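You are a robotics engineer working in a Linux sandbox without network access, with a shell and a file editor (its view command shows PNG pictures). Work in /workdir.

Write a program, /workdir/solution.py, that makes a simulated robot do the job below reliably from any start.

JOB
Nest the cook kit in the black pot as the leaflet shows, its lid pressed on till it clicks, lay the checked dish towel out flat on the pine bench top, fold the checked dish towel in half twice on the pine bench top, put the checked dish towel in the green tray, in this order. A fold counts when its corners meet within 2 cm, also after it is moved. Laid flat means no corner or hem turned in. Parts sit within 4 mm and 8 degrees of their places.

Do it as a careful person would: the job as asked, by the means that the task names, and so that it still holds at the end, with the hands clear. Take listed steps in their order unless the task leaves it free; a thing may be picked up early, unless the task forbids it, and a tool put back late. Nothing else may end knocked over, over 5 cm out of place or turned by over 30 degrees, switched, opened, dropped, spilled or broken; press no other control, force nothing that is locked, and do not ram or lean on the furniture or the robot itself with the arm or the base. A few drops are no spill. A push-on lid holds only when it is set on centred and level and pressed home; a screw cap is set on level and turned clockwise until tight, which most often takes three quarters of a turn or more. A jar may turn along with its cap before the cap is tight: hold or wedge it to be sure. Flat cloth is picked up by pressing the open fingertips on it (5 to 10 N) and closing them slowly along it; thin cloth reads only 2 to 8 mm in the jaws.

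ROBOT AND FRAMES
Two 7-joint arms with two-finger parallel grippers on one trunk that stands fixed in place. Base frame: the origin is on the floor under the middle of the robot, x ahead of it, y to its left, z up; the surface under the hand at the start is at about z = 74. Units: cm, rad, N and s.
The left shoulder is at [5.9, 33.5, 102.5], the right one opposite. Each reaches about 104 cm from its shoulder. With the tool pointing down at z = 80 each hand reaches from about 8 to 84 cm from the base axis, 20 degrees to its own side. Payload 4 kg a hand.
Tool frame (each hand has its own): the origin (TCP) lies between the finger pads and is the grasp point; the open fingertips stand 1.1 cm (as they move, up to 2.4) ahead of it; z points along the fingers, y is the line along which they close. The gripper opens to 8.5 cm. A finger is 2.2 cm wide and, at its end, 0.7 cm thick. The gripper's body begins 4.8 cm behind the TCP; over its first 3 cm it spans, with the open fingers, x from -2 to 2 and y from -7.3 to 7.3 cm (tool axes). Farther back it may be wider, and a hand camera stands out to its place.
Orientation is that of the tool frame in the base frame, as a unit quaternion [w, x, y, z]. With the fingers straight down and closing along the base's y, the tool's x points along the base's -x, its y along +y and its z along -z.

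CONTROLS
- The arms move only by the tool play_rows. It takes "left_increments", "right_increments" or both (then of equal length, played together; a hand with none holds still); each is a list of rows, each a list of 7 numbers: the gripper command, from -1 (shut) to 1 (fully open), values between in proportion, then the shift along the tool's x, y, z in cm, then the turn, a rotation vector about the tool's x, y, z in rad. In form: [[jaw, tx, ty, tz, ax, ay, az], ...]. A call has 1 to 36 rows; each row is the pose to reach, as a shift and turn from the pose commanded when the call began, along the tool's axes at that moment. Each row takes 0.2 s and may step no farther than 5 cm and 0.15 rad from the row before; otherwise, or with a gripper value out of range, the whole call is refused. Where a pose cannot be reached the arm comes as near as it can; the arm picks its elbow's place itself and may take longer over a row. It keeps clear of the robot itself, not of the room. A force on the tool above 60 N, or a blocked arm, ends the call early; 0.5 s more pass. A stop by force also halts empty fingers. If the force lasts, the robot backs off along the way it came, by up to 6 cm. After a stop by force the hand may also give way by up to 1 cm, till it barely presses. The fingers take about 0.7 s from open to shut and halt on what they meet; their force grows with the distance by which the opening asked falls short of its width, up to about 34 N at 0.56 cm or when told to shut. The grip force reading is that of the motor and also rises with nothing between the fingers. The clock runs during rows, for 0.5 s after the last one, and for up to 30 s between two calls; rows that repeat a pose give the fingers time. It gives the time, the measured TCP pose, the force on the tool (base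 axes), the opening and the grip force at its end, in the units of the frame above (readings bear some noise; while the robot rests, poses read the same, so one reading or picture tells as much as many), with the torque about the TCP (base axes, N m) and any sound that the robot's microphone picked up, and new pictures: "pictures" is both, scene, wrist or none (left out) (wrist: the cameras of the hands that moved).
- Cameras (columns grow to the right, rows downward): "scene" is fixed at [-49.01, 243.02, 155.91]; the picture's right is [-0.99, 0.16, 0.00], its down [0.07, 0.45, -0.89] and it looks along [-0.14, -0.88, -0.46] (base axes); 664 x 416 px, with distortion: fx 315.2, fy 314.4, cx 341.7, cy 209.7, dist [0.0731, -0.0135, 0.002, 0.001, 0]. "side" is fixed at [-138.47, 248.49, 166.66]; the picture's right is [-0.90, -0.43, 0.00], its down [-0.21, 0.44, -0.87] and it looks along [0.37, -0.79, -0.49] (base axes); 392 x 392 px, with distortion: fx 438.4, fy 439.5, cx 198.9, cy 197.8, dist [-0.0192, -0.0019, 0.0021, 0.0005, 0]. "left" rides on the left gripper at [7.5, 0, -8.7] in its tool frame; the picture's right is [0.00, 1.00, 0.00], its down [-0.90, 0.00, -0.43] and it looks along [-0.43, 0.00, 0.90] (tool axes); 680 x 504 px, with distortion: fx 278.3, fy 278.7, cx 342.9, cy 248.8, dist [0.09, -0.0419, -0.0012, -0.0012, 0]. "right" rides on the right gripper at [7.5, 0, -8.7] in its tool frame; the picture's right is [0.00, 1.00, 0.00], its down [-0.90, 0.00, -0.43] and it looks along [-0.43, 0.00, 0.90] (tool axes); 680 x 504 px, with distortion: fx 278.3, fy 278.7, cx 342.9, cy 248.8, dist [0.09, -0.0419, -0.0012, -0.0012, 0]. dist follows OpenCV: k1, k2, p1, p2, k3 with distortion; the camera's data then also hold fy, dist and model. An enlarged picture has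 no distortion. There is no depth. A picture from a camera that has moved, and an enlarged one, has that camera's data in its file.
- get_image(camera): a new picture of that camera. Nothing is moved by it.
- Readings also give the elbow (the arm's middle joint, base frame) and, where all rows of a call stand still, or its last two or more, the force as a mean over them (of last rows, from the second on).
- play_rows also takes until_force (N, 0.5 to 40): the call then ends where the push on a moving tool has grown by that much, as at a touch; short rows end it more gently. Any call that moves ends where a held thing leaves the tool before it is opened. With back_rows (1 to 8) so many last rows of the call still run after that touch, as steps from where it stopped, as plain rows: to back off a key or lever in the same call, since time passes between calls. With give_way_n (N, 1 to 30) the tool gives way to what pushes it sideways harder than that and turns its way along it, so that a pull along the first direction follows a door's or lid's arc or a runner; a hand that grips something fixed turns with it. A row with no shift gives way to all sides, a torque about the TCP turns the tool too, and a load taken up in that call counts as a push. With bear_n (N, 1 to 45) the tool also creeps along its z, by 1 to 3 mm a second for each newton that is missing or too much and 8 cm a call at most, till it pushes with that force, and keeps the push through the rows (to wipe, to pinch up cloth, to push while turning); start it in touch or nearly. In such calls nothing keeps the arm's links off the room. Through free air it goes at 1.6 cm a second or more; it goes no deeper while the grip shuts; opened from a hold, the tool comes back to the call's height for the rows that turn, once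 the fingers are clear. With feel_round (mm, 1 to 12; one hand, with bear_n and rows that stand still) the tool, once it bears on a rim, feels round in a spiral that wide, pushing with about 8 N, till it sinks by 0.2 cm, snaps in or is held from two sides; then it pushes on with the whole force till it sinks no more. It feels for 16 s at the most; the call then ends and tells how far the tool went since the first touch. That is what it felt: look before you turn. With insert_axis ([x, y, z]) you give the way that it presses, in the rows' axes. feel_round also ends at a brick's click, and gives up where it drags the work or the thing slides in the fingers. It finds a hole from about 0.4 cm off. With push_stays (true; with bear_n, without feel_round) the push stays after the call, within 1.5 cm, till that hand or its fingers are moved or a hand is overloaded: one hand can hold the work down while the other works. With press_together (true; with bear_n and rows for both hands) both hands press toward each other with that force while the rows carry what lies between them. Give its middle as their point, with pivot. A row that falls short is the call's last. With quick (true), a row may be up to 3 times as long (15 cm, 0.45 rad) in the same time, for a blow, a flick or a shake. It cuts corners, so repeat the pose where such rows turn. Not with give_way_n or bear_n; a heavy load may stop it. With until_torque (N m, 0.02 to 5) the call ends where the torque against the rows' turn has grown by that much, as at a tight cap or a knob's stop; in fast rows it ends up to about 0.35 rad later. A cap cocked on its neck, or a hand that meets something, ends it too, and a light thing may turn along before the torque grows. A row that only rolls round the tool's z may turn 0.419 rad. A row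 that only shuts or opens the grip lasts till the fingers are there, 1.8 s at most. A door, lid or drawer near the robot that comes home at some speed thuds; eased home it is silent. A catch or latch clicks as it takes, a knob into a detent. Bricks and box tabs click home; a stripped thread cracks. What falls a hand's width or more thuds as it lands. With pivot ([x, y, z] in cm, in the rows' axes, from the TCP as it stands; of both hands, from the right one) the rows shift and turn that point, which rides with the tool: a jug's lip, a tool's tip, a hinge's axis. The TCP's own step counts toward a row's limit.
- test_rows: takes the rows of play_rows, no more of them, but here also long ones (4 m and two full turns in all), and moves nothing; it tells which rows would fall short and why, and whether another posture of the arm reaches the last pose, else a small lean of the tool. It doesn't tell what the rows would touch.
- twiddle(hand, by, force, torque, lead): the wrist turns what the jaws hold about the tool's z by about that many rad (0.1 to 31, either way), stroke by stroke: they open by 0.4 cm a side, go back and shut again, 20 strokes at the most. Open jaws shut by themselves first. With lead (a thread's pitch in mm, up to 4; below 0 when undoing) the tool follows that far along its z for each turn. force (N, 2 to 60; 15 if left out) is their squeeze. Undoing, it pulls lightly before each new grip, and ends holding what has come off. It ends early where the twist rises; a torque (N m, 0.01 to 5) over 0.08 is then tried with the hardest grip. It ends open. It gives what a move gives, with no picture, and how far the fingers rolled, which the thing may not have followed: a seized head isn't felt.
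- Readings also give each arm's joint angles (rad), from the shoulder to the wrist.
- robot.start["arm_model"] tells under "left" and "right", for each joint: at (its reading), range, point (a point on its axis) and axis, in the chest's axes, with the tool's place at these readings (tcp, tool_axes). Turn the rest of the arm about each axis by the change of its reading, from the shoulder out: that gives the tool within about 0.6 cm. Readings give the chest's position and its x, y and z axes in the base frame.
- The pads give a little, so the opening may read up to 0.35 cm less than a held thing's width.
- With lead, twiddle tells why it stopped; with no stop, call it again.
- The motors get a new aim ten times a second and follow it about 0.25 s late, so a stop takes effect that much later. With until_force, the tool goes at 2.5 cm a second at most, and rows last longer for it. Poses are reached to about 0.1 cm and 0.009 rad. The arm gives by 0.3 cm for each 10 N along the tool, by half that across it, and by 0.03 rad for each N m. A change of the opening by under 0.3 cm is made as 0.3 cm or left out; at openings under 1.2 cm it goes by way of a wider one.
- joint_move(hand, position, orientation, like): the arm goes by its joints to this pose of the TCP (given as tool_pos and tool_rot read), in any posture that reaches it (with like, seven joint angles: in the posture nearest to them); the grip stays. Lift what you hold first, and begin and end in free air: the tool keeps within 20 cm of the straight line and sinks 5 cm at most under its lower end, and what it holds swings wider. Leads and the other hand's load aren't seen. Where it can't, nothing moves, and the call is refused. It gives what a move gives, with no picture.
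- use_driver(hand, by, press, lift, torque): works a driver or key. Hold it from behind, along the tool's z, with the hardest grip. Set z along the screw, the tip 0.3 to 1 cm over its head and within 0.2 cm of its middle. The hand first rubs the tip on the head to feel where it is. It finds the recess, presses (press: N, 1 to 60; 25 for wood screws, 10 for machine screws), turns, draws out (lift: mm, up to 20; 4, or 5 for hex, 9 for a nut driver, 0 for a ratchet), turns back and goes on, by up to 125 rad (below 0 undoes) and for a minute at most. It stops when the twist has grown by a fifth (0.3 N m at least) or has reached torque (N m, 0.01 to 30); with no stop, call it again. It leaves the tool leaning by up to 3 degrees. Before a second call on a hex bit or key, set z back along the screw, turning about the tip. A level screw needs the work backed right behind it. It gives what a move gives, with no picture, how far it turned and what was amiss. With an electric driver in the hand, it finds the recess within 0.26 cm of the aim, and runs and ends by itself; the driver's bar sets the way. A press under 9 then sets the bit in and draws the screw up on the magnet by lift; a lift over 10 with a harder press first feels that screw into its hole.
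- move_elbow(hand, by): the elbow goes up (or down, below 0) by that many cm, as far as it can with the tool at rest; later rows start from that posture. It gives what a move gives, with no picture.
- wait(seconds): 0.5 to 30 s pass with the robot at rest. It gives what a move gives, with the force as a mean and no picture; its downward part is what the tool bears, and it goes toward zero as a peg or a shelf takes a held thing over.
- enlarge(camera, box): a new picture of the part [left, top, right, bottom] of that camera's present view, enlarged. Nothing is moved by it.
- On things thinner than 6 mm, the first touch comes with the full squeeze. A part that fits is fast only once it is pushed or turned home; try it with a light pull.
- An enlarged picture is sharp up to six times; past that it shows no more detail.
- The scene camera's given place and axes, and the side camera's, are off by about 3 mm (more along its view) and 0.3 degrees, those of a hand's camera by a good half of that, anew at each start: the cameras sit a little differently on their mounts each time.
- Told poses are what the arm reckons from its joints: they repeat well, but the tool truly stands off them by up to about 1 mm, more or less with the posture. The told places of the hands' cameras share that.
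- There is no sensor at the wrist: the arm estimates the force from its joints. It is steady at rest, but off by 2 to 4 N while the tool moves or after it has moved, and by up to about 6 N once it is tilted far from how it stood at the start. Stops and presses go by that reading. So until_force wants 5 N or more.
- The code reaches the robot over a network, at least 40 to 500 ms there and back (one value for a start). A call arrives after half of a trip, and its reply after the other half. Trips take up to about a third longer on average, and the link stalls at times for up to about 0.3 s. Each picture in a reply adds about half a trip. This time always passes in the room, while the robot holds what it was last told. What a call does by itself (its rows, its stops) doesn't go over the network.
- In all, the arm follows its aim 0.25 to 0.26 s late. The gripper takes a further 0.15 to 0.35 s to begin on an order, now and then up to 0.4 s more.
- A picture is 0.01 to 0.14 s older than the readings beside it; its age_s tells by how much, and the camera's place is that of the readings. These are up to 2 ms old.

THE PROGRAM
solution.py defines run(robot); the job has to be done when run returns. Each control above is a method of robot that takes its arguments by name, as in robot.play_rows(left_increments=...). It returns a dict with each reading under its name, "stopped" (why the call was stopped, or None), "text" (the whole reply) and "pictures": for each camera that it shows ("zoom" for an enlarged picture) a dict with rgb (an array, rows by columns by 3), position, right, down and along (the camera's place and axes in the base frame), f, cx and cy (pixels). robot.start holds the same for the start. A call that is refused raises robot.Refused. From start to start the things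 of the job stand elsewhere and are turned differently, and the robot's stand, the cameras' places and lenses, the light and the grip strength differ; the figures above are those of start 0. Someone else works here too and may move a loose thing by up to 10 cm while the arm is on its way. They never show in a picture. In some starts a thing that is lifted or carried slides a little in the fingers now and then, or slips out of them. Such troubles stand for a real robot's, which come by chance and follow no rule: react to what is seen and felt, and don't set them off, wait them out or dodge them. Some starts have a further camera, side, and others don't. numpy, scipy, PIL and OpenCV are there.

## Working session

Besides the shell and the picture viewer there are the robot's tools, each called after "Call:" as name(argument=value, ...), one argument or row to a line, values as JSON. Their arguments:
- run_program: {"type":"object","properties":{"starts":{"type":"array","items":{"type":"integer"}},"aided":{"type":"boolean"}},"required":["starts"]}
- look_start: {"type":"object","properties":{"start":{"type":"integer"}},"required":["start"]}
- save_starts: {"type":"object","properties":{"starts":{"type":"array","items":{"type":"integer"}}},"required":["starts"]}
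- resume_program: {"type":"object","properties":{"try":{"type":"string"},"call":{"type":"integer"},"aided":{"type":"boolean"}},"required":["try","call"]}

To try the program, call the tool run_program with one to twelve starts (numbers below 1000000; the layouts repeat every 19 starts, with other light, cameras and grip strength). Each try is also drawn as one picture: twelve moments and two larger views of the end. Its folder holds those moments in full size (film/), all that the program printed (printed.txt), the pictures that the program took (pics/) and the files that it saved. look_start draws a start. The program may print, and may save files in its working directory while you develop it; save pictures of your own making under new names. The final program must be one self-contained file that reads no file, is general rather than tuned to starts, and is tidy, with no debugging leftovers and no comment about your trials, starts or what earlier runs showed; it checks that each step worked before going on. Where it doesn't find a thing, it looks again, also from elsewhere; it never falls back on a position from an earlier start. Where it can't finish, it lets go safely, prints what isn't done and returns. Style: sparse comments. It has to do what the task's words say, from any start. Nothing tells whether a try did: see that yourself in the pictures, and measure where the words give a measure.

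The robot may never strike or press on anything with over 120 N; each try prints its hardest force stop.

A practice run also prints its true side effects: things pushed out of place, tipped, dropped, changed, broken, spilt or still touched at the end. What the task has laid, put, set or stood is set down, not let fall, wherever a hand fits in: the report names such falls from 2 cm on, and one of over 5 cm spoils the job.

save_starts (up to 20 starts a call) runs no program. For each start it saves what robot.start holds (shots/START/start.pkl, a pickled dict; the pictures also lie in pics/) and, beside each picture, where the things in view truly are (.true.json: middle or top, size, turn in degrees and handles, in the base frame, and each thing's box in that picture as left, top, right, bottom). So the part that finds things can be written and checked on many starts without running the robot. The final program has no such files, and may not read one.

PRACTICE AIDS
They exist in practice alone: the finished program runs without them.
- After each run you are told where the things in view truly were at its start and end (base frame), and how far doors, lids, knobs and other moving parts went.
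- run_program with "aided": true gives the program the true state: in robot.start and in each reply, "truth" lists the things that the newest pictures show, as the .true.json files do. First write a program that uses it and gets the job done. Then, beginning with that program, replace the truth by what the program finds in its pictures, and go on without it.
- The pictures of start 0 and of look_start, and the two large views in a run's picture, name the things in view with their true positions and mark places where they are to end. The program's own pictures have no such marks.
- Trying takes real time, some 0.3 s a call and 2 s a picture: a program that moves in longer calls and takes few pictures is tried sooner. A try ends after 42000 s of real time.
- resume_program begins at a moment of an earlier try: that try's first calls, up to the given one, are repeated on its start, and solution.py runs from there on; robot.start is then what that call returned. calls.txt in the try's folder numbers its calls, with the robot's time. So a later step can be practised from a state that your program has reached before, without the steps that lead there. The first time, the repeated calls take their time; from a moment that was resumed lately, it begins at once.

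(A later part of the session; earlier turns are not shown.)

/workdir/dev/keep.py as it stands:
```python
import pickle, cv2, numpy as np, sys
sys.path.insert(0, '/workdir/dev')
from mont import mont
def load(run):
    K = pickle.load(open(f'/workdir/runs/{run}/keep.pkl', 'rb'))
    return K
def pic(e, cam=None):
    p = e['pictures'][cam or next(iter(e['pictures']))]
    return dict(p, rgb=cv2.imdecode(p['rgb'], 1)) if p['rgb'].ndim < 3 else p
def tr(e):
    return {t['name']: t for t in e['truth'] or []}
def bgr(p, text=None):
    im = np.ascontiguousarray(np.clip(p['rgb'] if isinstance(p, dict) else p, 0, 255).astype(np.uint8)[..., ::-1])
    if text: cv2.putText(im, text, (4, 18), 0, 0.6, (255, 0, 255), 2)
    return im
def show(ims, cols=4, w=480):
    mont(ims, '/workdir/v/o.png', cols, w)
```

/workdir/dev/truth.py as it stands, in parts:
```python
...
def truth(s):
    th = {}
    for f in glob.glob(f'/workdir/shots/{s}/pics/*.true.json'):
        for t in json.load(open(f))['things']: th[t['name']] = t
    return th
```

```bash
cd /workdir && cat src/c_kit.py && cat dev/xlib.py && ls runs | tr '\n' ' '
```

```text
# ---------------------------------------------------------------- the cook kit

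BOARD = BENCH + 0.9

# A mark is a ring (height, outer and inner radius) whose tint must pass from `low` to `high`.
Mark = namedtuple('Mark', 'z outer inner tint low high')
# A grip: depth of the fingertips under the top, then the openings to enter, to hold and as held.
Grip = namedtuple('Grip', 'depth entry hold width')
Part = namedtuple('Part', 'name height radius rim_z rim_radius bright seat grip marks')

POT = Part('pot', 7.8, 5.0, 7.8, 5.0, False, 0.0, None,
           [Mark(7.8, 4.9, 4.2, LIGHT, -0.6, -1.0), Mark(7.8, 4.9, 4.2, BLUE, -0.02, 0.08)])
RING = Part('windscreen ring', 5.6, 4.65, 5.6, 4.57, True, 0.3, Grip(1.65, 5.4, 6.9, 6.4),
            [Mark(5.6, 4.7, 4.45, LIGHT, -1.15, -0.8), Mark(5.6, 3.8, -1, BLUE, 0.16, 0.08),
             Mark(5.6, 3.8, -1, BLUE, -0.25, -0.12), Mark(5.6, 3.8, -1, RED, 0.2, 0.1)])
DISH = Part('brass dish', 2.0, 3.85, 2.0, 3.8, False, 0.3, Grip(0.45, 4.6, 6.1, 5.7),
            [Mark(2.0, 3.3, -1, BLUE, 0.02, -0.15), Mark(2.0, 3.3, -1, RED, 0.3, 0.2)])
STOVE = Part('can stove', 4.5, 2.9, 4.5, 2.35, False, 0.5, Grip(0.55, 5.8, 4.4, 4.75),
             [Mark(4.5, 2.0, -1, RED, 0.1, 0.0), Mark(4.5, 2.0, -1, BLUE, 0.0, 0.08),
              Mark(3.9, 2.85, 2.55, LIGHT, -0.35, -0.6), Mark(3.9, 2.85, 2.55, BLUE, 0.06, 0.16),
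              Mark(3.9, 2.85, 2.55, RED, -0.12, -0.03)])
COVER = Part('flame cover', 3.6, 3.25, 2.0, 3.2, False, 3.0, Grip(1.3, 3.0, 0.0, 1.37),
             [Mark(2.0, 2.9, 1.5, RED, 0.1, 0.2), Mark(2.0, 2.9, 1.5, BLUE, 0.15, 0.05)])
MEASURE = Part('fuel measure', 1.6, 1.4, 1.6, 1.4, False, 5.2, Grip(1.0, 4.2, 2.4, 2.77),
               [Mark(1.6, 1.1, -1, LIGHT, -0.5, -0.1), Mark(1.6, 1.1, -1, RED, 0.12, 0.02),
                Mark(1.6, 1.1, -1, BLUE, -0.02, 0.08), Mark(1.6, 2.6, 2.0, BLUE, 0.2, 0.1)])
LID = Part('lid', 2.8, 5.2, 0.9, 5.2, False, 7.1, Grip(1.5, 4.0, 0.0, 2.15),
           [Mark(2.8, 0.8, -1, RED, 0.3, 0.55), Mark(0.9, 4.6, 2.5, BLUE, 0.0, 0.1)])
NESTING = (RING, DISH, STOVE, COVER, MEASURE, LID)


def likeness(view, pine, grid, part, foot):
    """For each cell, how well the picture shows this part standing there at height `foot`."""
    points = grid.points(foot + part.rim_z)
    colours, seen = view.sample(points)
    score = np.maximum(circle_evidence(grid, colours, seen, part.rim_radius), 0)
    for mark in part.marks:
        layer = tints(view.sample(grid.points(foot + mark.z))[0], pine)[..., mark.tint]
        score *= ramp(grid.ring_mean(layer, mark.outer, mark.inner), mark.low, mark.high)
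    return score


def shows(view, part, place, foot):
    """The best place for the part within 2 cm of this one, and its likeness there."""
    grid = Grid(place - 9, place + 9, 0.1)
    return grid.peak(likeness(view, pine_colour(view), grid, part, foot) * (grid.distance(place) < 2))


def find_parts(view, parts, known=()):
    """Where the picture shows these parts, by name; `known` holds (place, radius) of other things."""
    grid = Grid((20, -14), (82, 58), 0.14)
    pine = pine_colour(view)
    scores = {part.name: likeness(view, pine, grid, part, BOARD) for part in parts}
    taken, found, left = list(known), {}, list(parts)
    while left:
        for part in left:
            for place, radius in taken:
                scores[part.name][grid.distance(place) < radius + part.radius - 1.0] = 0
        part = max(left, key=lambda p: scores[p.name].max())
        place, score = grid.peak(scores[part.name])
        if score < 0.3:
            break
        found[part.name] = place
        taken = [(place, part.radius)]
        left.remove(part)
    return found


def hand_outline(gap):
    """Points on the outside of the fingers, body and camera, in the tool's axes."""
    tip = tip_ahead(gap)
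    rings = [(1.1, gap / 2 + 0.7, tip), (1.1, gap / 2 + 1.4, tip - 1.2), (1.5, gap / 2 + 3.1, tip - 4.2), (2.0, 7.3, -4.8)]
    fingers = [(x * i, y * j, z) for x, y, z in rings for i in (-1, 1) for j in (-1, -0.7, 0.7, 1)]
    camera = [(x, y, -6.0) for x in (4.0, 7.0, 10.0) for y in (-2.5, 0.0, 2.5)]
    return np.array(fingers + camera)


def clearance(pose, obstacles):
    """Least distance from the hand to upright cylinders given as (place, radius, top)."""
    points = pose.p + hand_outline(pose.gap) @ pose.matrix.T
    room = 9.0
    for place, radius, top in obstacles:
        beside = np.linalg.norm(points[:, :2] - place, axis=1) - radius
        room = min(room, np.maximum(beside, points[:, 2] - top).min())
    return room


def swung(pose, yaw):
    """The pose turned about the vertical, lean and all."""
    turn = yaw - pose.yaw
    return pose.but(yaw=yaw, lean=np.cos(turn) * np.asarray(pose.lean) + np.sin(turn) * across(pose.lean))


class Kit:
    """Nests the cook kit with the left hand."""

    hand = 'left'
    CLEAR = 91.0
    CARRY = BOARD + POT.height + 1.3
    VIEW = 20.0
    LOOKOUTS = [((56, 24), 126, 0.0), ((52, 12), 120, -0.4), ((64, 34), 122, 0.3), ((44, 18), 120, 1.2),
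                ((50, 36), 120, -1.4), ((60, 4), 124, 0.0)]

    def __init__(self, arms):
        self.arms = arms
        self.places = {}
        self.dish_offset = np.zeros(2)

    @property
    def pot(self):
        return self.places[POT.name]

    def survey(self, wanted, loose):
        """Look over the bench from one place after another until the wanted part is found."""
        for xy, height, turn in self.LOOKOUTS:
            self.arms.travel(self.hand, camera_pose(self.hand, xy, height, np.pi + turn), self.CLEAR + 5)
            found = find_parts(self.arms.look(self.hand), [POT, *loose])
            self.places.update(found)
            if wanted.name in found:
                return True
        return False

    def view_from_above(self, part, place, foot, yaw, gap=OPEN):
        camera = place - heading(yaw) * 0.3 * part.radius
        self.arms.travel(self.hand, camera_pose(self.hand, camera, foot + part.rim_z + self.VIEW, yaw, gap), self.CLEAR)
        return self.arms.look(self.hand)

    @staticmethod
    def rim(view, part, place, foot, reach=0.5, spread=0.0):
        z = foot + part.rim_z
        return fit_circle(view, place, z, part.rim_radius, reach, spread, part.bright and view.origin[2] > z + 16)

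    def calibrate(self):
        """Find the camera's mounting error from two opposite views of the pot."""
        for _ in range(4):
            fits = []
            for turn in (-np.pi / 2, np.pi / 2):
                view = self.view_from_above(POT, self.pot, BOARD, easy_yaw(self.hand, self.pot) + turn)
                fits.append(self.rim(view, POT, self.pot, BOARD, 0.9, 0.16))
            if min(fit.support for fit in fits) > 0.5 and norm(fits[0].centre - fits[1].centre) < 1.6:
                middle = (fits[0].centre + fits[1].centre) / 2
                rise = self.VIEW * (POT.radius / np.mean([fit.radius for fit in fits]) - 1)
                self.arms.mount[self.hand] += self.arms.matrix(self.hand).T @ at(middle - fits[1].centre, rise)
                self.places[POT.name] = middle
                return
            self.survey(POT, NESTING)
        raise Failed('the pot is not found')

    def grip_pose(self, part, place, foot, loose):
        """The grip that keeps farthest from the other parts and leaves the camera a free view."""
        obstacles = [(self.places[other.name], other.radius, BOARD + other.height) for other in (POT, *loose)
                     if other is not part and other.name in self.places and norm(self.places[other.name] - place) > 1]
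        z = foot + part.height - part.grip.depth + tip_ahead(part.grip.width)

        def merit(pose):
            sight = [place - heading(pose.yaw) * step for step in (3, 5, 7)]
            hidden = any(norm(point - spot) < radius + 1 and top > foot + part.rim_z + 2
                         for point in sight for spot, radius, top in obstacles)
            strain = max(twist(self.hand, xy, pose.yaw) for xy in (place, self.pot))
            crosswise = abs(np.dot(pose.lean, across(heading(pose.yaw))))
            return min(clearance(pose, obstacles), 1.5) - 0.5 * hidden - 0.1 * strain - 9 * (strain > 2.3) - 30 * crosswise

        yaws = easy_yaw(self.hand, place) + np.arange(-22, 23) * 0.1
        return max((within_reach(self.hand, Pose(at(place, z), yaw, part.grip.entry)) for yaw in yaws), key=merit)

    def locate(self, part, loose):
        """Place and foot height of a loose part, measured from straight above."""
        for _ in range(4):
            if part.name in self.places:
                place = self.places[part.name]
                yaw = self.grip_pose(part, place, BOARD, loose).yaw
                view = self.view_from_above(part, place, BOARD, yaw, part.grip.entry)
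                place, score = shows(view, part, place, BOARD)
                fit, foot = max(((self.rim(view, part, place, foot), foot) for foot in (BOARD, BENCH)),
                                key=lambda pair: pair[0].support + 0.1 * (pair[1] == BOARD))
                log('locate', part.name, fit.centre - T(part), fit.support, foot, score)
                if fit.support > 0.42 and score > 0.1:
                    self.places[part.name] = fit.centre
                    return fit.centre, foot
            self.places.pop(part.name, None)
            if not self.survey(part, loose):
                break
        return None

    def holds(self, part, drop):
        """Whether the part sits in the fingers as gripped, its foot `drop` under the TCP."""
        if part.grip.hold < part.grip.entry:
            log('  width', self.arms.width(self.hand), self.arms.squeeze(self.hand))
            return abs(self.arms.width(self.hand) - part.grip.width) < 0.3
        tcp = self.arms.pose(self.hand).p
        fit = self.rim(self.arms.look(self.hand), part, tcp[:2], tcp[2] - drop, 0.7)
        log('  holds', fit.centre - tcp[:2], fit.support, 'true', T(part) - tcp[:2], TZ(part) - tcp[2] + drop)
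        return fit.support > 0.35 and norm(fit.centre - tcp[:2]) < 0.7

    def let_go(self, part):
        inside = part.grip.hold > part.grip.entry
        self.arms.jaws([self.hand], [self.arms.width(self.hand) + (-1.0 if inside else 0.7)] * 2)
        here = self.arms.pose(self.hand)
        self.arms.move(self.hand, here.shifted(z=2), here.but(p=at(here.p, self.CLEAR)), step=2.5)

    def lower(self, pose, reserve=0.6):
        """Go down until something is touched; returns how far above the pose the hand stands."""
        self.arms.move(self.hand, pose.shifted(z=-reserve), step=0.5, until_force=5)
        return self.arms.pose(self.hand).p[2] - pose.p[2]

    def take(self, part, place, foot, loose):
        """Grip the part and lift it; returns the grip's pose, or None."""
        arms, hand = self.arms, self.hand
        grip = self.grip_pose(part, place, foot, loose)
        hover = grip.shifted(z=part.grip.depth + 1.2)
        arms.travel(hand, grip.but(p=at(place, max(hover.p[2], 87.5))), self.CLEAR)
        arms.move(hand, hover, step=1.0, until_force=8)
        fit = self.rim(arms.look(hand), part, place, foot, 0.7)
        log('  hover', fit.centre - place, fit.support, 'true', T(part) - place, 'yaw', grip.yaw, grip.lean)
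        if fit.support < 0.35 or norm(fit.centre - place) > 0.7 or self.lower(grip, 0.0) > 0.3:
            arms.move(hand, grip.but(p=at(place, self.CLEAR)))
            return None
        arms.jaws([hand], [part.grip.hold] * 2)
        grip = grip.but(gap=part.grip.hold)
        arms.move(hand, grip.shifted(z=1.0), step=0.5)
        arms.move(hand, grip.shifted(z=self.CARRY - foot), step=2.5)
        return grip

    def set_back(self, part, grip):
        """Return a badly held part to where it was taken, and let go."""
        self.arms.travel(self.hand, grip.shifted(z=4.0), self.arms.pose(self.hand).p[2], step=2.5)
        self.lower(grip)
        self.let_go(part)

    def tilt_in(self, over, drop):
        """Dip one side of the ring into the pot first, so that the pot's rim guides it."""
        way = -heading(over.yaw)

        def dipped(shift, height, tilt):
            foot = at(self.pot + way * shift, BOARD + POT.height + height)
            return over.but(p=foot + drop * at(-way * np.sin(tilt), np.cos(tilt)), lean=np.add(over.lean, way * tilt))

        self.arms.move(self.hand, dipped(0.35, 1.3, 0.16))
        return self.arms.move(self.hand, dipped(0.35, 0.15, 0.16), dipped(-0.2, 0.15, 0.16), dipped(-0.15, -0.1, 0.08),
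                              dipped(-0.1, -0.7, 0.0), dipped(0.0, -1.5, 0.0), step=0.3, until_force=7)

    def centre_dish(self, seated):
        """Push the dish to the middle with the stove that hangs in it."""
        way = -unit(self.dish_offset)
        yaw = wrap(angle_of(way), easy_yaw(self.hand, self.pot), np.pi)
        low = swung(seated, yaw).shifted(z=0.7)
        self.arms.move(self.hand, low.shifted(z=self.CARRY - BOARD - 1.2))
        self.lower(low, 0.0)
        self.arms.move(self.hand, low.shifted(*way * 0.8), low, step=0.2)
        return swung(seated, yaw)

    def press_lid(self, seated):
        """Press the lid home, trying a little to each side if it will not click."""
        for shift in [(0, 0), *(0.17 * heading(angle) for angle in np.arange(6) * np.pi / 3)]:
            aim = seated.shifted(*shift)
            self.arms.move(self.hand, aim.shifted(z=1.3), step=1.0)
            self.arms.sounds.clear()
            high = self.lower(aim)
            log('  lid', high, T(LID) - T(POT), TZ(LID))
            for force in (22, 34, 45) if high < 0.45 else ():
                self.arms.jaws([self.hand], [seated.gap] * 10, bear_n=force)
                if any('snap' in sound or 'click' in sound for sound in self.arms.sounds):
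                    return True
            self.arms.move(self.hand, self.arms.pose(self.hand).shifted(z=1.5), step=0.5)
        return False

    def put_in(self, part, grip, drop):
        """Carry the held part to the pot and seat it; False if it has to be taken anew."""
        arms, hand = self.arms, self.hand
        over = grip.but(p=at(self.pot, self.CARRY + drop))
        if not self.holds(part, drop) or arms.move(hand, over.shifted(*4.5 * heading(over.yaw)), step=2.5):
            return False
        fit = self.rim(arms.look(hand), POT, self.pot, BOARD, 0.7)
        log('  pot', fit.centre - self.pot, fit.support, 'true', T(POT) - self.pot)
        if fit.support < 0.33:
            self.places.pop(POT.name)
            return False
        if arms.move(hand, over, step=1.5) or not self.holds(part, drop):
            return False
        arms.settle(hand, over)
        seated = over.shifted(z=BOARD + part.seat - self.CARRY)
        if part is LID:
            return self.press_lid(seated)
        if part is RING and self.tilt_in(over, drop):
            arms.move(hand, over)
            return False
        if part is STOVE and norm(self.dish_offset) > 0.2:
            seated = self.centre_dish(seated)
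        high = self.lower(seated)
        log('  lowered', high)
        if part is DISH:
            arms.move(hand, arms.pose(hand).shifted(z=0.25))
        elif high > 0.7:
            arms.move(hand, over)
            return False
        return True

    def offset_in_pot(self, view, part):
        foot = BOARD + part.seat
        if part is LID or part in (COVER, MEASURE) and shows(view, part, self.pot, foot)[1] < 0.3:
            return None
        fit = self.rim(view, part, self.pot, foot, min(4.9 - part.radius, 1.6))
        if part in (DISH, STOVE):
            dish = fit_circle(view, self.pot, BOARD + 1.3, 3.7, 0.8, 0.3)
            self.dish_offset = (dish.centre - self.pot) * (dish.support > 0.55)
            fit = dish if part is DISH else fit
        log('  inspect', 'pot', self.pot - T(POT), 'part', fit.centre - self.pot, fit.support, 'true', T(part) - T(POT), TZ(part) - foot, 'dish', self.dish_offset, T(DISH) - T(POT))
        return fit.centre - self.pot if fit.support > (0.55 if part is DISH else 0.45) else None

    def inspect(self, part, loose):
        """Measure the pot from above; returns the part's offset in it, or None if it is not seen there."""
        for _ in range(3):
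            if POT.name in self.places:
                view = self.view_from_above(POT, self.pot, BOARD, easy_yaw(self.hand, self.pot))
                if part is LID and shows(view, LID, self.pot, BOARD + LID.seat)[1] > 0.3:
                    return np.zeros(2)
                pot = self.rim(view, POT, self.pot, BOARD, 0.8)
                if pot.support > 0.45:
                    self.places[POT.name] = pot.centre
                    return self.offset_in_pot(view, part)
            self.survey(POT, loose)
        raise Failed('the pot is not found')

    def nest(self, part, loose):
        source = self.locate(part, loose)
        for _ in range(7):
            if source is None:
                break
            TAG[0] = part.name
            grip = self.take(part, *source, loose)
            placed = grip is not None and self.put_in(part, grip, grip.p[2] - source[1])
            if placed:
                self.let_go(part)
            elif grip is not None:
                self.set_back(part, grip)
            offset = self.inspect(part, loose) if grip is not None else None
            if offset is None or part is LID and not placed:
                source = self.locate(part, loose)
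            elif part is DISH or norm(offset) < 0.27 and (part is not STOVE or norm(self.dish_offset) < 0.27):
                return
            else:
                source = self.pot + offset, BOARD + part.seat
        raise Failed(f'the {part.name} is not nested')

    def run(self):
        if not self.survey(POT, NESTING):
            raise Failed('the pot is not found')
        self.calibrate()
        for index, part in enumerate(NESTING):
            self.nest(part, NESTING[index:])
import numpy as np, cv2, pickle, time
from scipy.spatial.transform import Rotation as Rot

DOWN = np.diag([-1.0, 1.0, -1.0])
HANDS = ('left', 'right')
A = lambda *v: np.array(v, float)

def down(yaw=0.0, pitch=0.0, roll=0.0):
    return Rot.from_euler('z', yaw).as_matrix() @ Rot.from_euler('y', -pitch).as_matrix() @ Rot.from_euler('x', roll).as_matrix() @ DOWN

def quat_mat(q):
    return Rot.from_quat([q[1], q[2], q[3], q[0]]).as_matrix()

def tip_ahead(gap):
    return 1.1 + np.sqrt(5.75 ** 2 - (gap / 2 - 0.57) ** 2) - 4.42

class Bot:
    def __init__(s, robot):
        s.r = robot
        s.keep = []
        s.last = robot.start if 'left_tool_pos' in robot.start else robot.wait(seconds=0.5)
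        s.truth = {}
        s.note(robot.start)
        s.gap = {h: (0.0 if s.last[h + '_grip_force'] > 10 else s.last[h + '_finger_gap']) for h in HANDS}
    def note(s, r):
        for t in r.get('truth') or []:
            s.truth[t['name']] = t
        if r.get('pictures'):
            s.keep.append({'pictures': r['pictures'], 'truth': r.get('truth'), 'last': {k: v for k, v in s.last.items() if k not in ('pictures', 'truth')}})
        return r
    def save(s):
        pickle.dump(s.keep, open('keep.pkl', 'wb'))
    def p(s, h): return np.array(s.last[h + '_tool_pos'], float)
    def R(s, h): return quat_mat(s.last[h + '_tool_rot'])
    def F(s, h): return np.array(s.last[h + '_force'], float)
    def rows(s, h, poses):
        p0, R0 = s.p(h), s.R(h)
        return [[float(np.clip(g / 4.25 - 1, -1, 1)), *map(float, R0.T @ (p - p0)), *map(float, Rot.from_matrix(R0.T @ R).as_rotvec())] for p, R, g in poses]
    def play(s, paths, **kw):
        n = len(next(iter(paths.values())))
        for i in range(0, n, 36):
            k = dict(kw)
            if i + 36 < n: k.pop('pictures', None)
            s.last = s.r.play_rows(**{h + '_increments': s.rows(h, P[i:i + 36]) for h, P in paths.items()}, **k)
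            s.note(s.last)
            for x in s.last['text'].split('\n'):
                if 'out of reach' in x or 'short' in x: print('!!', s.last['time'], x)
            for h, P in paths.items(): s.gap[h] = P[i:i + 36][-1][2]
            if s.last['stopped']: break
        return s.last
    def line(s, h, p=None, R=None, gap=None, n=None, step=4.0, frm=None):
        p0, R0, g0 = frm or (s.p(h), s.R(h), s.gap[h])
        p = p0 if p is None else np.array(p, float)
        R = R0 if R is None else R
        gap = g0 if gap is None else gap
        rv = Rot.from_matrix(R0.T @ R).as_rotvec()
        n = n or int(max(1, np.ceil(np.linalg.norm(p - p0) / step), np.ceil(np.linalg.norm(rv) / 0.13)))
        return [(p0 + (p - p0) * (i + 1) / n, R0 @ Rot.from_rotvec(rv * (i + 1) / n).as_matrix(), gap) for i in range(n)]
    def go(s, h, p=None, R=None, gap=None, step=4.0, **kw):
        return s.play({h: s.line(h, p, R, gap, step=step)}, **kw)
    def go2(s, L, Rr, step=4.0, **kw):
        n = max(len(s.line('left', *L, step=step)), len(s.line('right', *Rr, step=step)))
        return s.play({'left': s.line('left', *L, n=n), 'right': s.line('right', *Rr, n=n)}, **kw)
    def jaws(s, h, gaps, **kw):
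        hs = HANDS if h == 'both' else (h,)
        s.last = s.r.play_rows(**{k + '_increments': [[float(np.clip(g / 4.25 - 1, -1, 1)), 0, 0, 0, 0, 0, 0] for g in gaps] for k in hs}, **kw)
        for k in hs: s.gap[k] = gaps[-1]
        return s.note(s.last)
    def pic(s, cam):
        return s.note(s.r.get_image(camera=cam))['pictures'][cam]
    def zoom(s, cam, box):
        return s.note(s.r.enlarge(camera=cam, box=[int(v) for v in box]))['pictures']['zoom']
    def say(s, h, tag=''):
        l = s.last
        print(tag, 't', l['time'], l[h + '_tool_pos'], 'F', l[h + '_force'], 'gap', l[h + '_finger_gap'], l[h + '_grip_force'], 'stop:', l['stopped'], [x for x in l['text'].split('\n') if not x.startswith(('left', 'right', 'chest', 'time'))])
    def towel(s, tag=''):
        t = s.truth['checked dish towel']
        print(tag, 'towel', t['own_corners'], t['lies_open'], t['top_z'])
        return np.array(t['own_corners'])

def pinch(b, h, xy, yaw, g0=3.5, pictures=None):
    kw = {'pictures': pictures} if pictures else {}
    p = A(xy[0], xy[1], 74 + tip_ahead(g0))
    b.go(h, p + A(0, 0, 9), down(yaw), gap=g0)
    b.go(h, p + A(0, 0, 0.8), down(yaw), step=3)
    b.go(h, p - A(0, 0, 0.6), down(yaw), until_force=5, step=0.5)
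    b.jaws(h, [g0] * 2 + list(np.linspace(g0, 0, 8)) + [0] * 2, bear_n=7, **kw); b.say(h, 'pinch')

def unit(v):
    v = np.array(v, float); return v / np.linalg.norm(v)

def near_yaw(yaw, ref):
    return ref + (yaw - ref + np.pi / 2) % np.pi - np.pi / 2

def yaw_of(R):
    return np.arctan2(-R[0, 1], R[1, 1])

def tilt(R, u, a):
    """Lean the fingers by a toward the horizontal direction u."""
    return Rot.from_rotvec(a * np.cross([0, 0, -1.0], [u[0], u[1], 0])).as_matrix() @ R

def chain(b, h, keys, ns):
    cur = (b.p(h), b.R(h), b.gap[h]); out = []
    for k, n in zip(keys, ns):
        out += b.line(h, *k, n=n, frm=cur); cur = out[-1]
    return out

def pinch2(b, xys, yaws, g0=4.5, Rs=None, **kw):
    Rs = Rs or [down(y) for y in yaws]
    P = [A(xy[0], xy[1], 74 + tip_ahead(g0)) for xy in xys]
    b.go2(*[(p + A(0, 0, 8), R, g0) for p, R in zip(P, Rs)])
    b.go2(*[(p + A(0, 0, 0.3), R, g0) for p, R in zip(P, Rs)], step=3)
    b.jaws('both', [g0] * 8, bear_n=7); b.say('left'); b.say('right')
    b.jaws('both', list(np.linspace(g0, 0, 8)) + [0] * 2, bear_n=7, **kw); b.say('left'); b.say('right')

def turn_to(b, goals, **kw):
    """Move with the yaw unwound the long way where needed: goals[h] = (p, yaw, gap)."""
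    paths = {}
    ys = {}
    for h, (p, yaw, gap) in goals.items():
        y0 = yaw_of(b.R(h)); mid = 2.3 if h == 'left' else -2.3
        ys[h] = mid + (y0 - mid + np.pi) % (2 * np.pi) - np.pi
    n = max(max(int(abs(goals[h][1] - ys[h]) / 0.12) + 1, int(np.linalg.norm(goals[h][0] - b.p(h)) / 4) + 1, 4) for h in goals)
    for h, (p, yaw, gap) in goals.items():
        lean = Rot.from_matrix(b.R(h) @ down(ys[h]).T).as_rotvec()
        paths[h] = [(b.p(h) + (p - b.p(h)) * t, Rot.from_rotvec(lean * (1 - t)).as_matrix() @ down(ys[h] + (yaw - ys[h]) * t), gap) for t in np.arange(1, n + 1) / n]
    for i in range(0, n, 20):
        b.play({h: P[i:i + 20] for h, P in paths.items()}, **(kw if i + 20 >= n else {}))

def squeeze(b, hs, g0, g1, shift, bear, n=7, hold=2, **kw):
    """Close or open under a push; shift[h] is the hand's travel over the stroke."""
    paths = {}
    for h in hs:
        p, R = b.p(h), b.R(h)
        ts = list(np.arange(1, n + 1) / n) + [1] * hold
        paths[h] = [(p + shift[h] * t, R, g0 + (g1 - g0) * t) for t in ts]
    b.play(paths, **({'bear_n': bear} if bear else {}), **kw)

def land(b, goals, g0):
    """goals[h] = (xy, R): open fingertips onto the bench."""
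    P = {h: A(xy[0], xy[1], 74.05) - R[:, 2] * tip_ahead(g0) + A(0, 0, 1.1 * abs(R[2, 0])) for h, (xy, R) in goals.items()}
    for dz, step in ((6, 4), (0.25, 3)):
        n = max(len(b.line(h, P[h] + A(0, 0, dz), goals[h][1], step=step)) for h in goals)
        b.play({h: b.line(h, P[h] + A(0, 0, dz), goals[h][1], g0, n=n) for h in goals})
    b.jaws('both' if len(goals) == 2 else list(goals)[0], [g0] * 6, bear_n=7)

def drag(b, h, xy, d, R, force=3):
    p = A(xy[0], xy[1], 74.2) - R[:, 2] * tip_ahead(0)
    b.go(h, p + A(0, 0, 5), R, 0)
    b.go(h, p + A(0, 0, 0.25), R, 0, step=3)
    b.jaws(h, [0] * 6, bear_n=force); b.say(h, 'bear')
    b.go(h, b.p(h) + A(d[0], d[1], 0), step=0.5, bear_n=force); b.say(h, 'dragged')
    b.go(h, b.p(h) + A(0, 0, 6))

def tighten(b, hs, bear=7):
    for i in range(5):
        print('   grip', b.last['time'], [(b.last[h + '_finger_gap'], b.last[h + '_grip_force']) for h in hs])
        if all(b.last[h + '_grip_force'] > 16 for h in hs): break
        b.jaws('both' if len(hs) == 2 else hs[0], [0] * 2)
002_start0 003_start0 004_start0 004_start10 004_start4 005_start0 006_start0 007_start0 008_start0 009_start0 010_start0 011_start0 012_start0 013_start0 014_start0 015_start0 016_start0 017_start0 018_start0 019_start0 020_start0 021_start1 021_start10 021_start11 021_start13 021_start14 021_start15 021_start17 021_start18 021_start2 021_start3 021_start5 021_start8 022_start13 022_start14 022_start8 024_start10 024_start13 024_start2 025_start10 025_start13 025_start2 026_start41 026_start42 026_start44 026_start45 026_start47 026_start49 027_start49 028_start0 029_start0 030_start0 
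```

View /workdir/start0/pics/000_right.png

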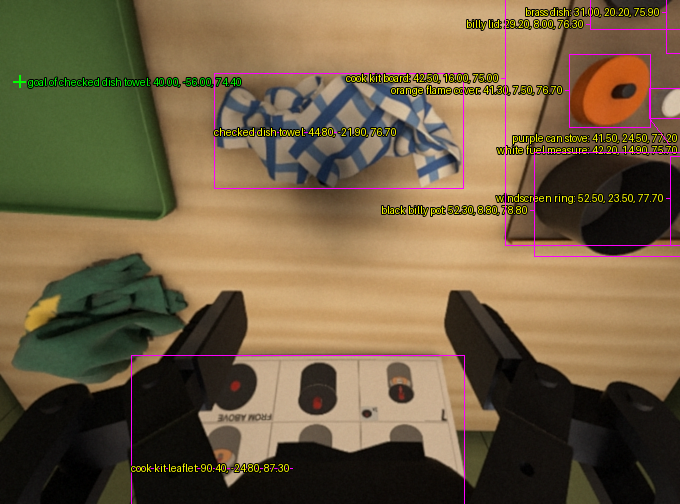

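View /workdir/start0/pics/000_scene.png

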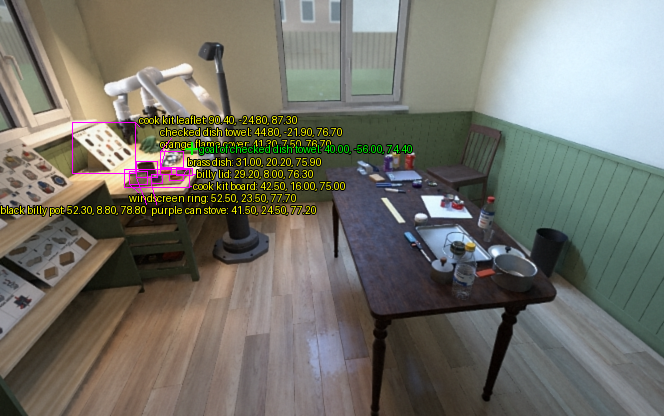

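```bash
cd /workdir && cat dev/truth.py dev/kitdata.py; python3 - <<'E'
import json,glob
d=json.load(open(glob.glob('shots/0/pics/*right.true.json')[0]))
print(json.dumps(d)[:2500])
E
```

```text
import json, glob, numpy as np
def truth(s):
    th = {}
    for f in glob.glob(f'/workdir/shots/{s}/pics/*.true.json'):
        for t in json.load(open(f))['things']: th[t['name']] = t
    return th
import sys, glob, os, pickle; sys.path.insert(0, '/workdir/dev')
from keep import *
from truth import truth
def overviews():
    for d in sorted(glob.glob('/workdir/runs/02[1-9]_*') + glob.glob('/workdir/runs/0[3-9]*')):
        if not os.path.exists(d + '/keep.pkl'): continue
        for e in load(os.path.basename(d)):
            if e['tag'].startswith('overview') and 'left' in e['pictures'] and e['truth']:
                yield os.path.basename(d) + e['tag'][8:], pic(e, 'left'), tr(e)
def shots():
    for d in sorted(glob.glob('/workdir/shots/*'), key=lambda d: int(os.path.basename(d))):
        s = int(os.path.basename(d))
        yield 'shot%d' % s, pickle.load(open(d + '/start.pkl', 'rb'))['pictures']['left'], truth(s)
{"time_s": 0.0, "things": [{"name": "windscreen ring", "centre": [52.5, 23.5, 77.7], "size": [9.3, 9.3, 5.6], "yaw": -90.0, "tilt": 0, "foot_top_z": [74.9, 80.5], "box": [670, 156, 761, 245]}, {"name": "brass dish", "centre": [31.0, 20.2, 75.9], "size": [7.7, 7.7, 2.0], "yaw": 76.0, "tilt": 0, "foot_top_z": [74.9, 76.9], "box": [666, -32, 725, 53]}, {"name": "purple can stove", "centre": [41.5, 24.5, 77.2], "size": [5.8, 5.8, 4.5], "yaw": -90.0, "tilt": 0, "foot_top_z": [74.9, 79.4], "box": [712, 71, 752, 136]}, {"name": "orange flame cover", "centre": [41.3, 7.5, 76.7], "size": [6.5, 6.5, 3.6], "yaw": -90.0, "tilt": 0, "foot_top_z": [74.9, 78.5], "box": [569,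 54, 650, 127]}, {"name": "white fuel measure", "centre": [42.2, 14.9, 75.7], "size": [2.8, 2.8, 1.6], "yaw": 149.0, "tilt": 0, "foot_top_z": [74.9, 76.5], "box": [649, 88, 689, 118]}, {"name": "billy lid", "centre": [29.2, 8.0, 76.3], "size": [10.4, 10.4, 2.8], "yaw": -14.0, "tilt": 0, "foot_top_z": [74.9, 77.7], "box": [590, -75, 702, 29]}, {"name": "checked dish towel", "centre": [44.8, -21.9, 76.7], "corners": [[40.4, -33.0, 74.5], [46.6, -35.7, 74.7], [49.7, -7.1, 75.3], [44.0, -8.9, 74.2]], "top_z": 82.7, "own_corners": [[47.0, -34.4, 74.1], [41.2, -24.8, 74.1], [51.6, -10.4, 74.1], [45.3, -27.0, 80.6]], "lies_open": 0.15, "box": [214, 73, 463, 188]}, {"name": "pine bench top", "top": [61.5, -20.5, 74.0], "size": [121.0, 79.0], "yaw": 90.0}, {"name": "camp tray", "top": [40.0, -56.0, 74.4], "size": [28.4, 28.4], "yaw": -93.0}, {"name": "black billy pot", "centre": [52.3, 8.8, 78.8], "size": [10.0, 10.0, 7.8], "yaw": -90.0, "tilt": 0, "foot_top_z": [74.9, 82.7], "box": [534, 152, 686, 256]}, {"name": "cook kit board", "centre": [42.5, 16.0, 75.0], "size": [28.0, 33.0, 2.1], "yaw": -90.0, "tilt": 0, "foot_top_z": [74.0, 76.1], "box": [505, -86, 761, 245]}, {"name": "cook kit leaflet", "centre": [90.4, -24.8, 87.3], "size": [42.0, 19.3, 26.5], "yaw": -90.0, "tilt": 0, "foot_top_z": [74.0, 100.5], "box": [131, 355, 464, 583]}]}
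```

```bash
cd /workdir && python3 - <<'E'
import sys; sys.path.insert(0,'dev')
from truth import truth
import numpy as np
for s in range(19):
    t=truth(s); b=t['pine bench top']; tr=t['camp tray']; bo=t['cook kit board']; l=t.get('cook kit leaflet'); tw=t['checked dish towel']
    oth=[(k,v.get('centre'),v.get('corners') and np.round(np.array(v['corners'])[:,:2]).astype(int).tolist()) for k,v in t.items() if 'shirt' in k]
    print(s,'edge',b['top'][0]-39.5,'tray',tr['top'][:2],tr['yaw']+90,'boardR',bo['centre'][1]-14,'bx',bo['centre'][0]-16.5,'leaf',l and (l['centre'][:2],l['yaw']+90),'tw',tw['centre'][:2],oth)
E
```

```text
0 edge 22.0 tray [40.0, -56.0] -3.0 boardR 2.0 bx 26.0 leaf ([90.4, -24.8], 0.0) tw [44.8, -21.9] []
1 edge 27.0 tray [47.2, -41.7] 13.0 boardR 7.0 bx 31.0 leaf None tw [60.3, -8.7] []
2 edge 32.0 tray [49.7, -48.4] 2.0 boardR 12.0 bx 36.0 leaf None tw [64.3, -3.9] []
3 edge 22.0 tray [41.5, -42.3] -8.0 boardR 17.0 bx 26.0 leaf None tw [49.6, -0.3] []
4 edge 27.0 tray [48.4, -55.3] -1.0 boardR 2.0 bx 31.0 leaf None tw [53.0, -13.7] []
5 edge 22.0 tray [41.6, -48.5] 17.0 boardR 7.0 bx 26.0 leaf ([88.2, -20.6], 9.0) tw [56.9, -13.4] []
6 edge 22.0 tray [43.7, -54.5] 8.0 boardR 2.0 bx 26.0 leaf None tw [52.2, -15.7] []
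7 edge 27.0 tray [46.7, -57.7] -1.0 boardR 2.0 bx 31.0 leaf None tw [57.9, -19.1] []
8 edge 22.0 tray [41.8, -34.6] 1.0 boardR 17.0 bx 26.0 leaf None tw [47.9, -3.9] []
9 edge 22.0 tray [43.2, -50.5] -6.0 boardR 7.0 bx 26.0 leaf None tw [47.8, -8.7] []
10 edge 32.0 tray [52.7, -47.8] -10.0 boardR 2.0 bx 36.0 leaf None tw [61.7, -18.7] []
11 edge 22.0 tray [40.3, -44.9] 3.0 boardR 7.0 bx 26.0 leaf ([88.2, -16.5], -3.0) tw [52.0, -10.5] []
12 edge 27.0 tray [45.4, -42.5] -4.0 boardR 12.0 bx 31.0 leaf None tw [53.3, -5.2] []
13 edge 22.0 tray [40.3, -46.8] -5.0 boardR 7.0 bx 26.0 leaf None tw [51.6, -13.9] []
14 edge 22.0 tray [42.7, -43.9] -14.0 boardR 7.0 bx 26.0 leaf ([85.5, -15.3], 0.0) tw [53.2, -15.9] []
15 edge 22.0 tray [42.0, -48.1] 10.0 boardR 2.0 bx 26.0 leaf ([90.2, -28.8], -3.0) tw [48.1, -12.0] []
16 edge 22.0 tray [43.0, -43.5] 10.0 boardR 7.0 bx 26.0 leaf None tw [53.6, -12.5] []
17 edge 27.0 tray [44.6, -40.5] -1.0 boardR 12.0 bx 31.0 leaf None tw [52.1, -9.6] []
18 edge 22.0 tray [42.2, -45.6] 5.0 boardR 12.0 bx 26.0 leaf None tw [52.7, -5.8] []
```

```bash
cd /workdir && cat dev/mont.py && python3 - <<'E'
import sys,pickle; sys.path.insert(0,'dev')
from keep import *
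ims=[]
for s in range(39):
    p=pickle.load(open(f'shots/{s}/start.pkl','rb'))['pictures']['right']
    ims.append(bgr(p['rgb'][:300],str(s)))
show(ims,5,380)
E
```

```text
import sys, cv2, numpy as np
def mont(files, out, cols=2, w=680):
    ims = []
    for f in files:
        im = cv2.imread(f) if isinstance(f, str) else f
        h = int(w * 504 / 680)
        s = min(w / im.shape[1], h / im.shape[0])
        im = cv2.resize(im, None, fx=s, fy=s, interpolation=cv2.INTER_AREA if s < 1 else cv2.INTER_LINEAR)
        c = np.zeros((h, w, 3), np.uint8); c[:im.shape[0], :im.shape[1]] = im[:h, :w]
        if isinstance(f, str): cv2.putText(c, f.split('/')[-1][:-4], (4, 16), 0, 0.5, (255, 0, 255), 1)
        ims.append(c)
    while len(ims) % cols: ims.append(ims[0] * 0)
    cv2.imwrite(out, np.vstack([np.hstack(ims[i:i + cols]) for i in range(0, len(ims), cols)]))
if __name__ == '__main__':
    mont(sys.argv[3:], '/workdir/v/o.png', int(sys.argv[1]), int(sys.argv[2]))
```

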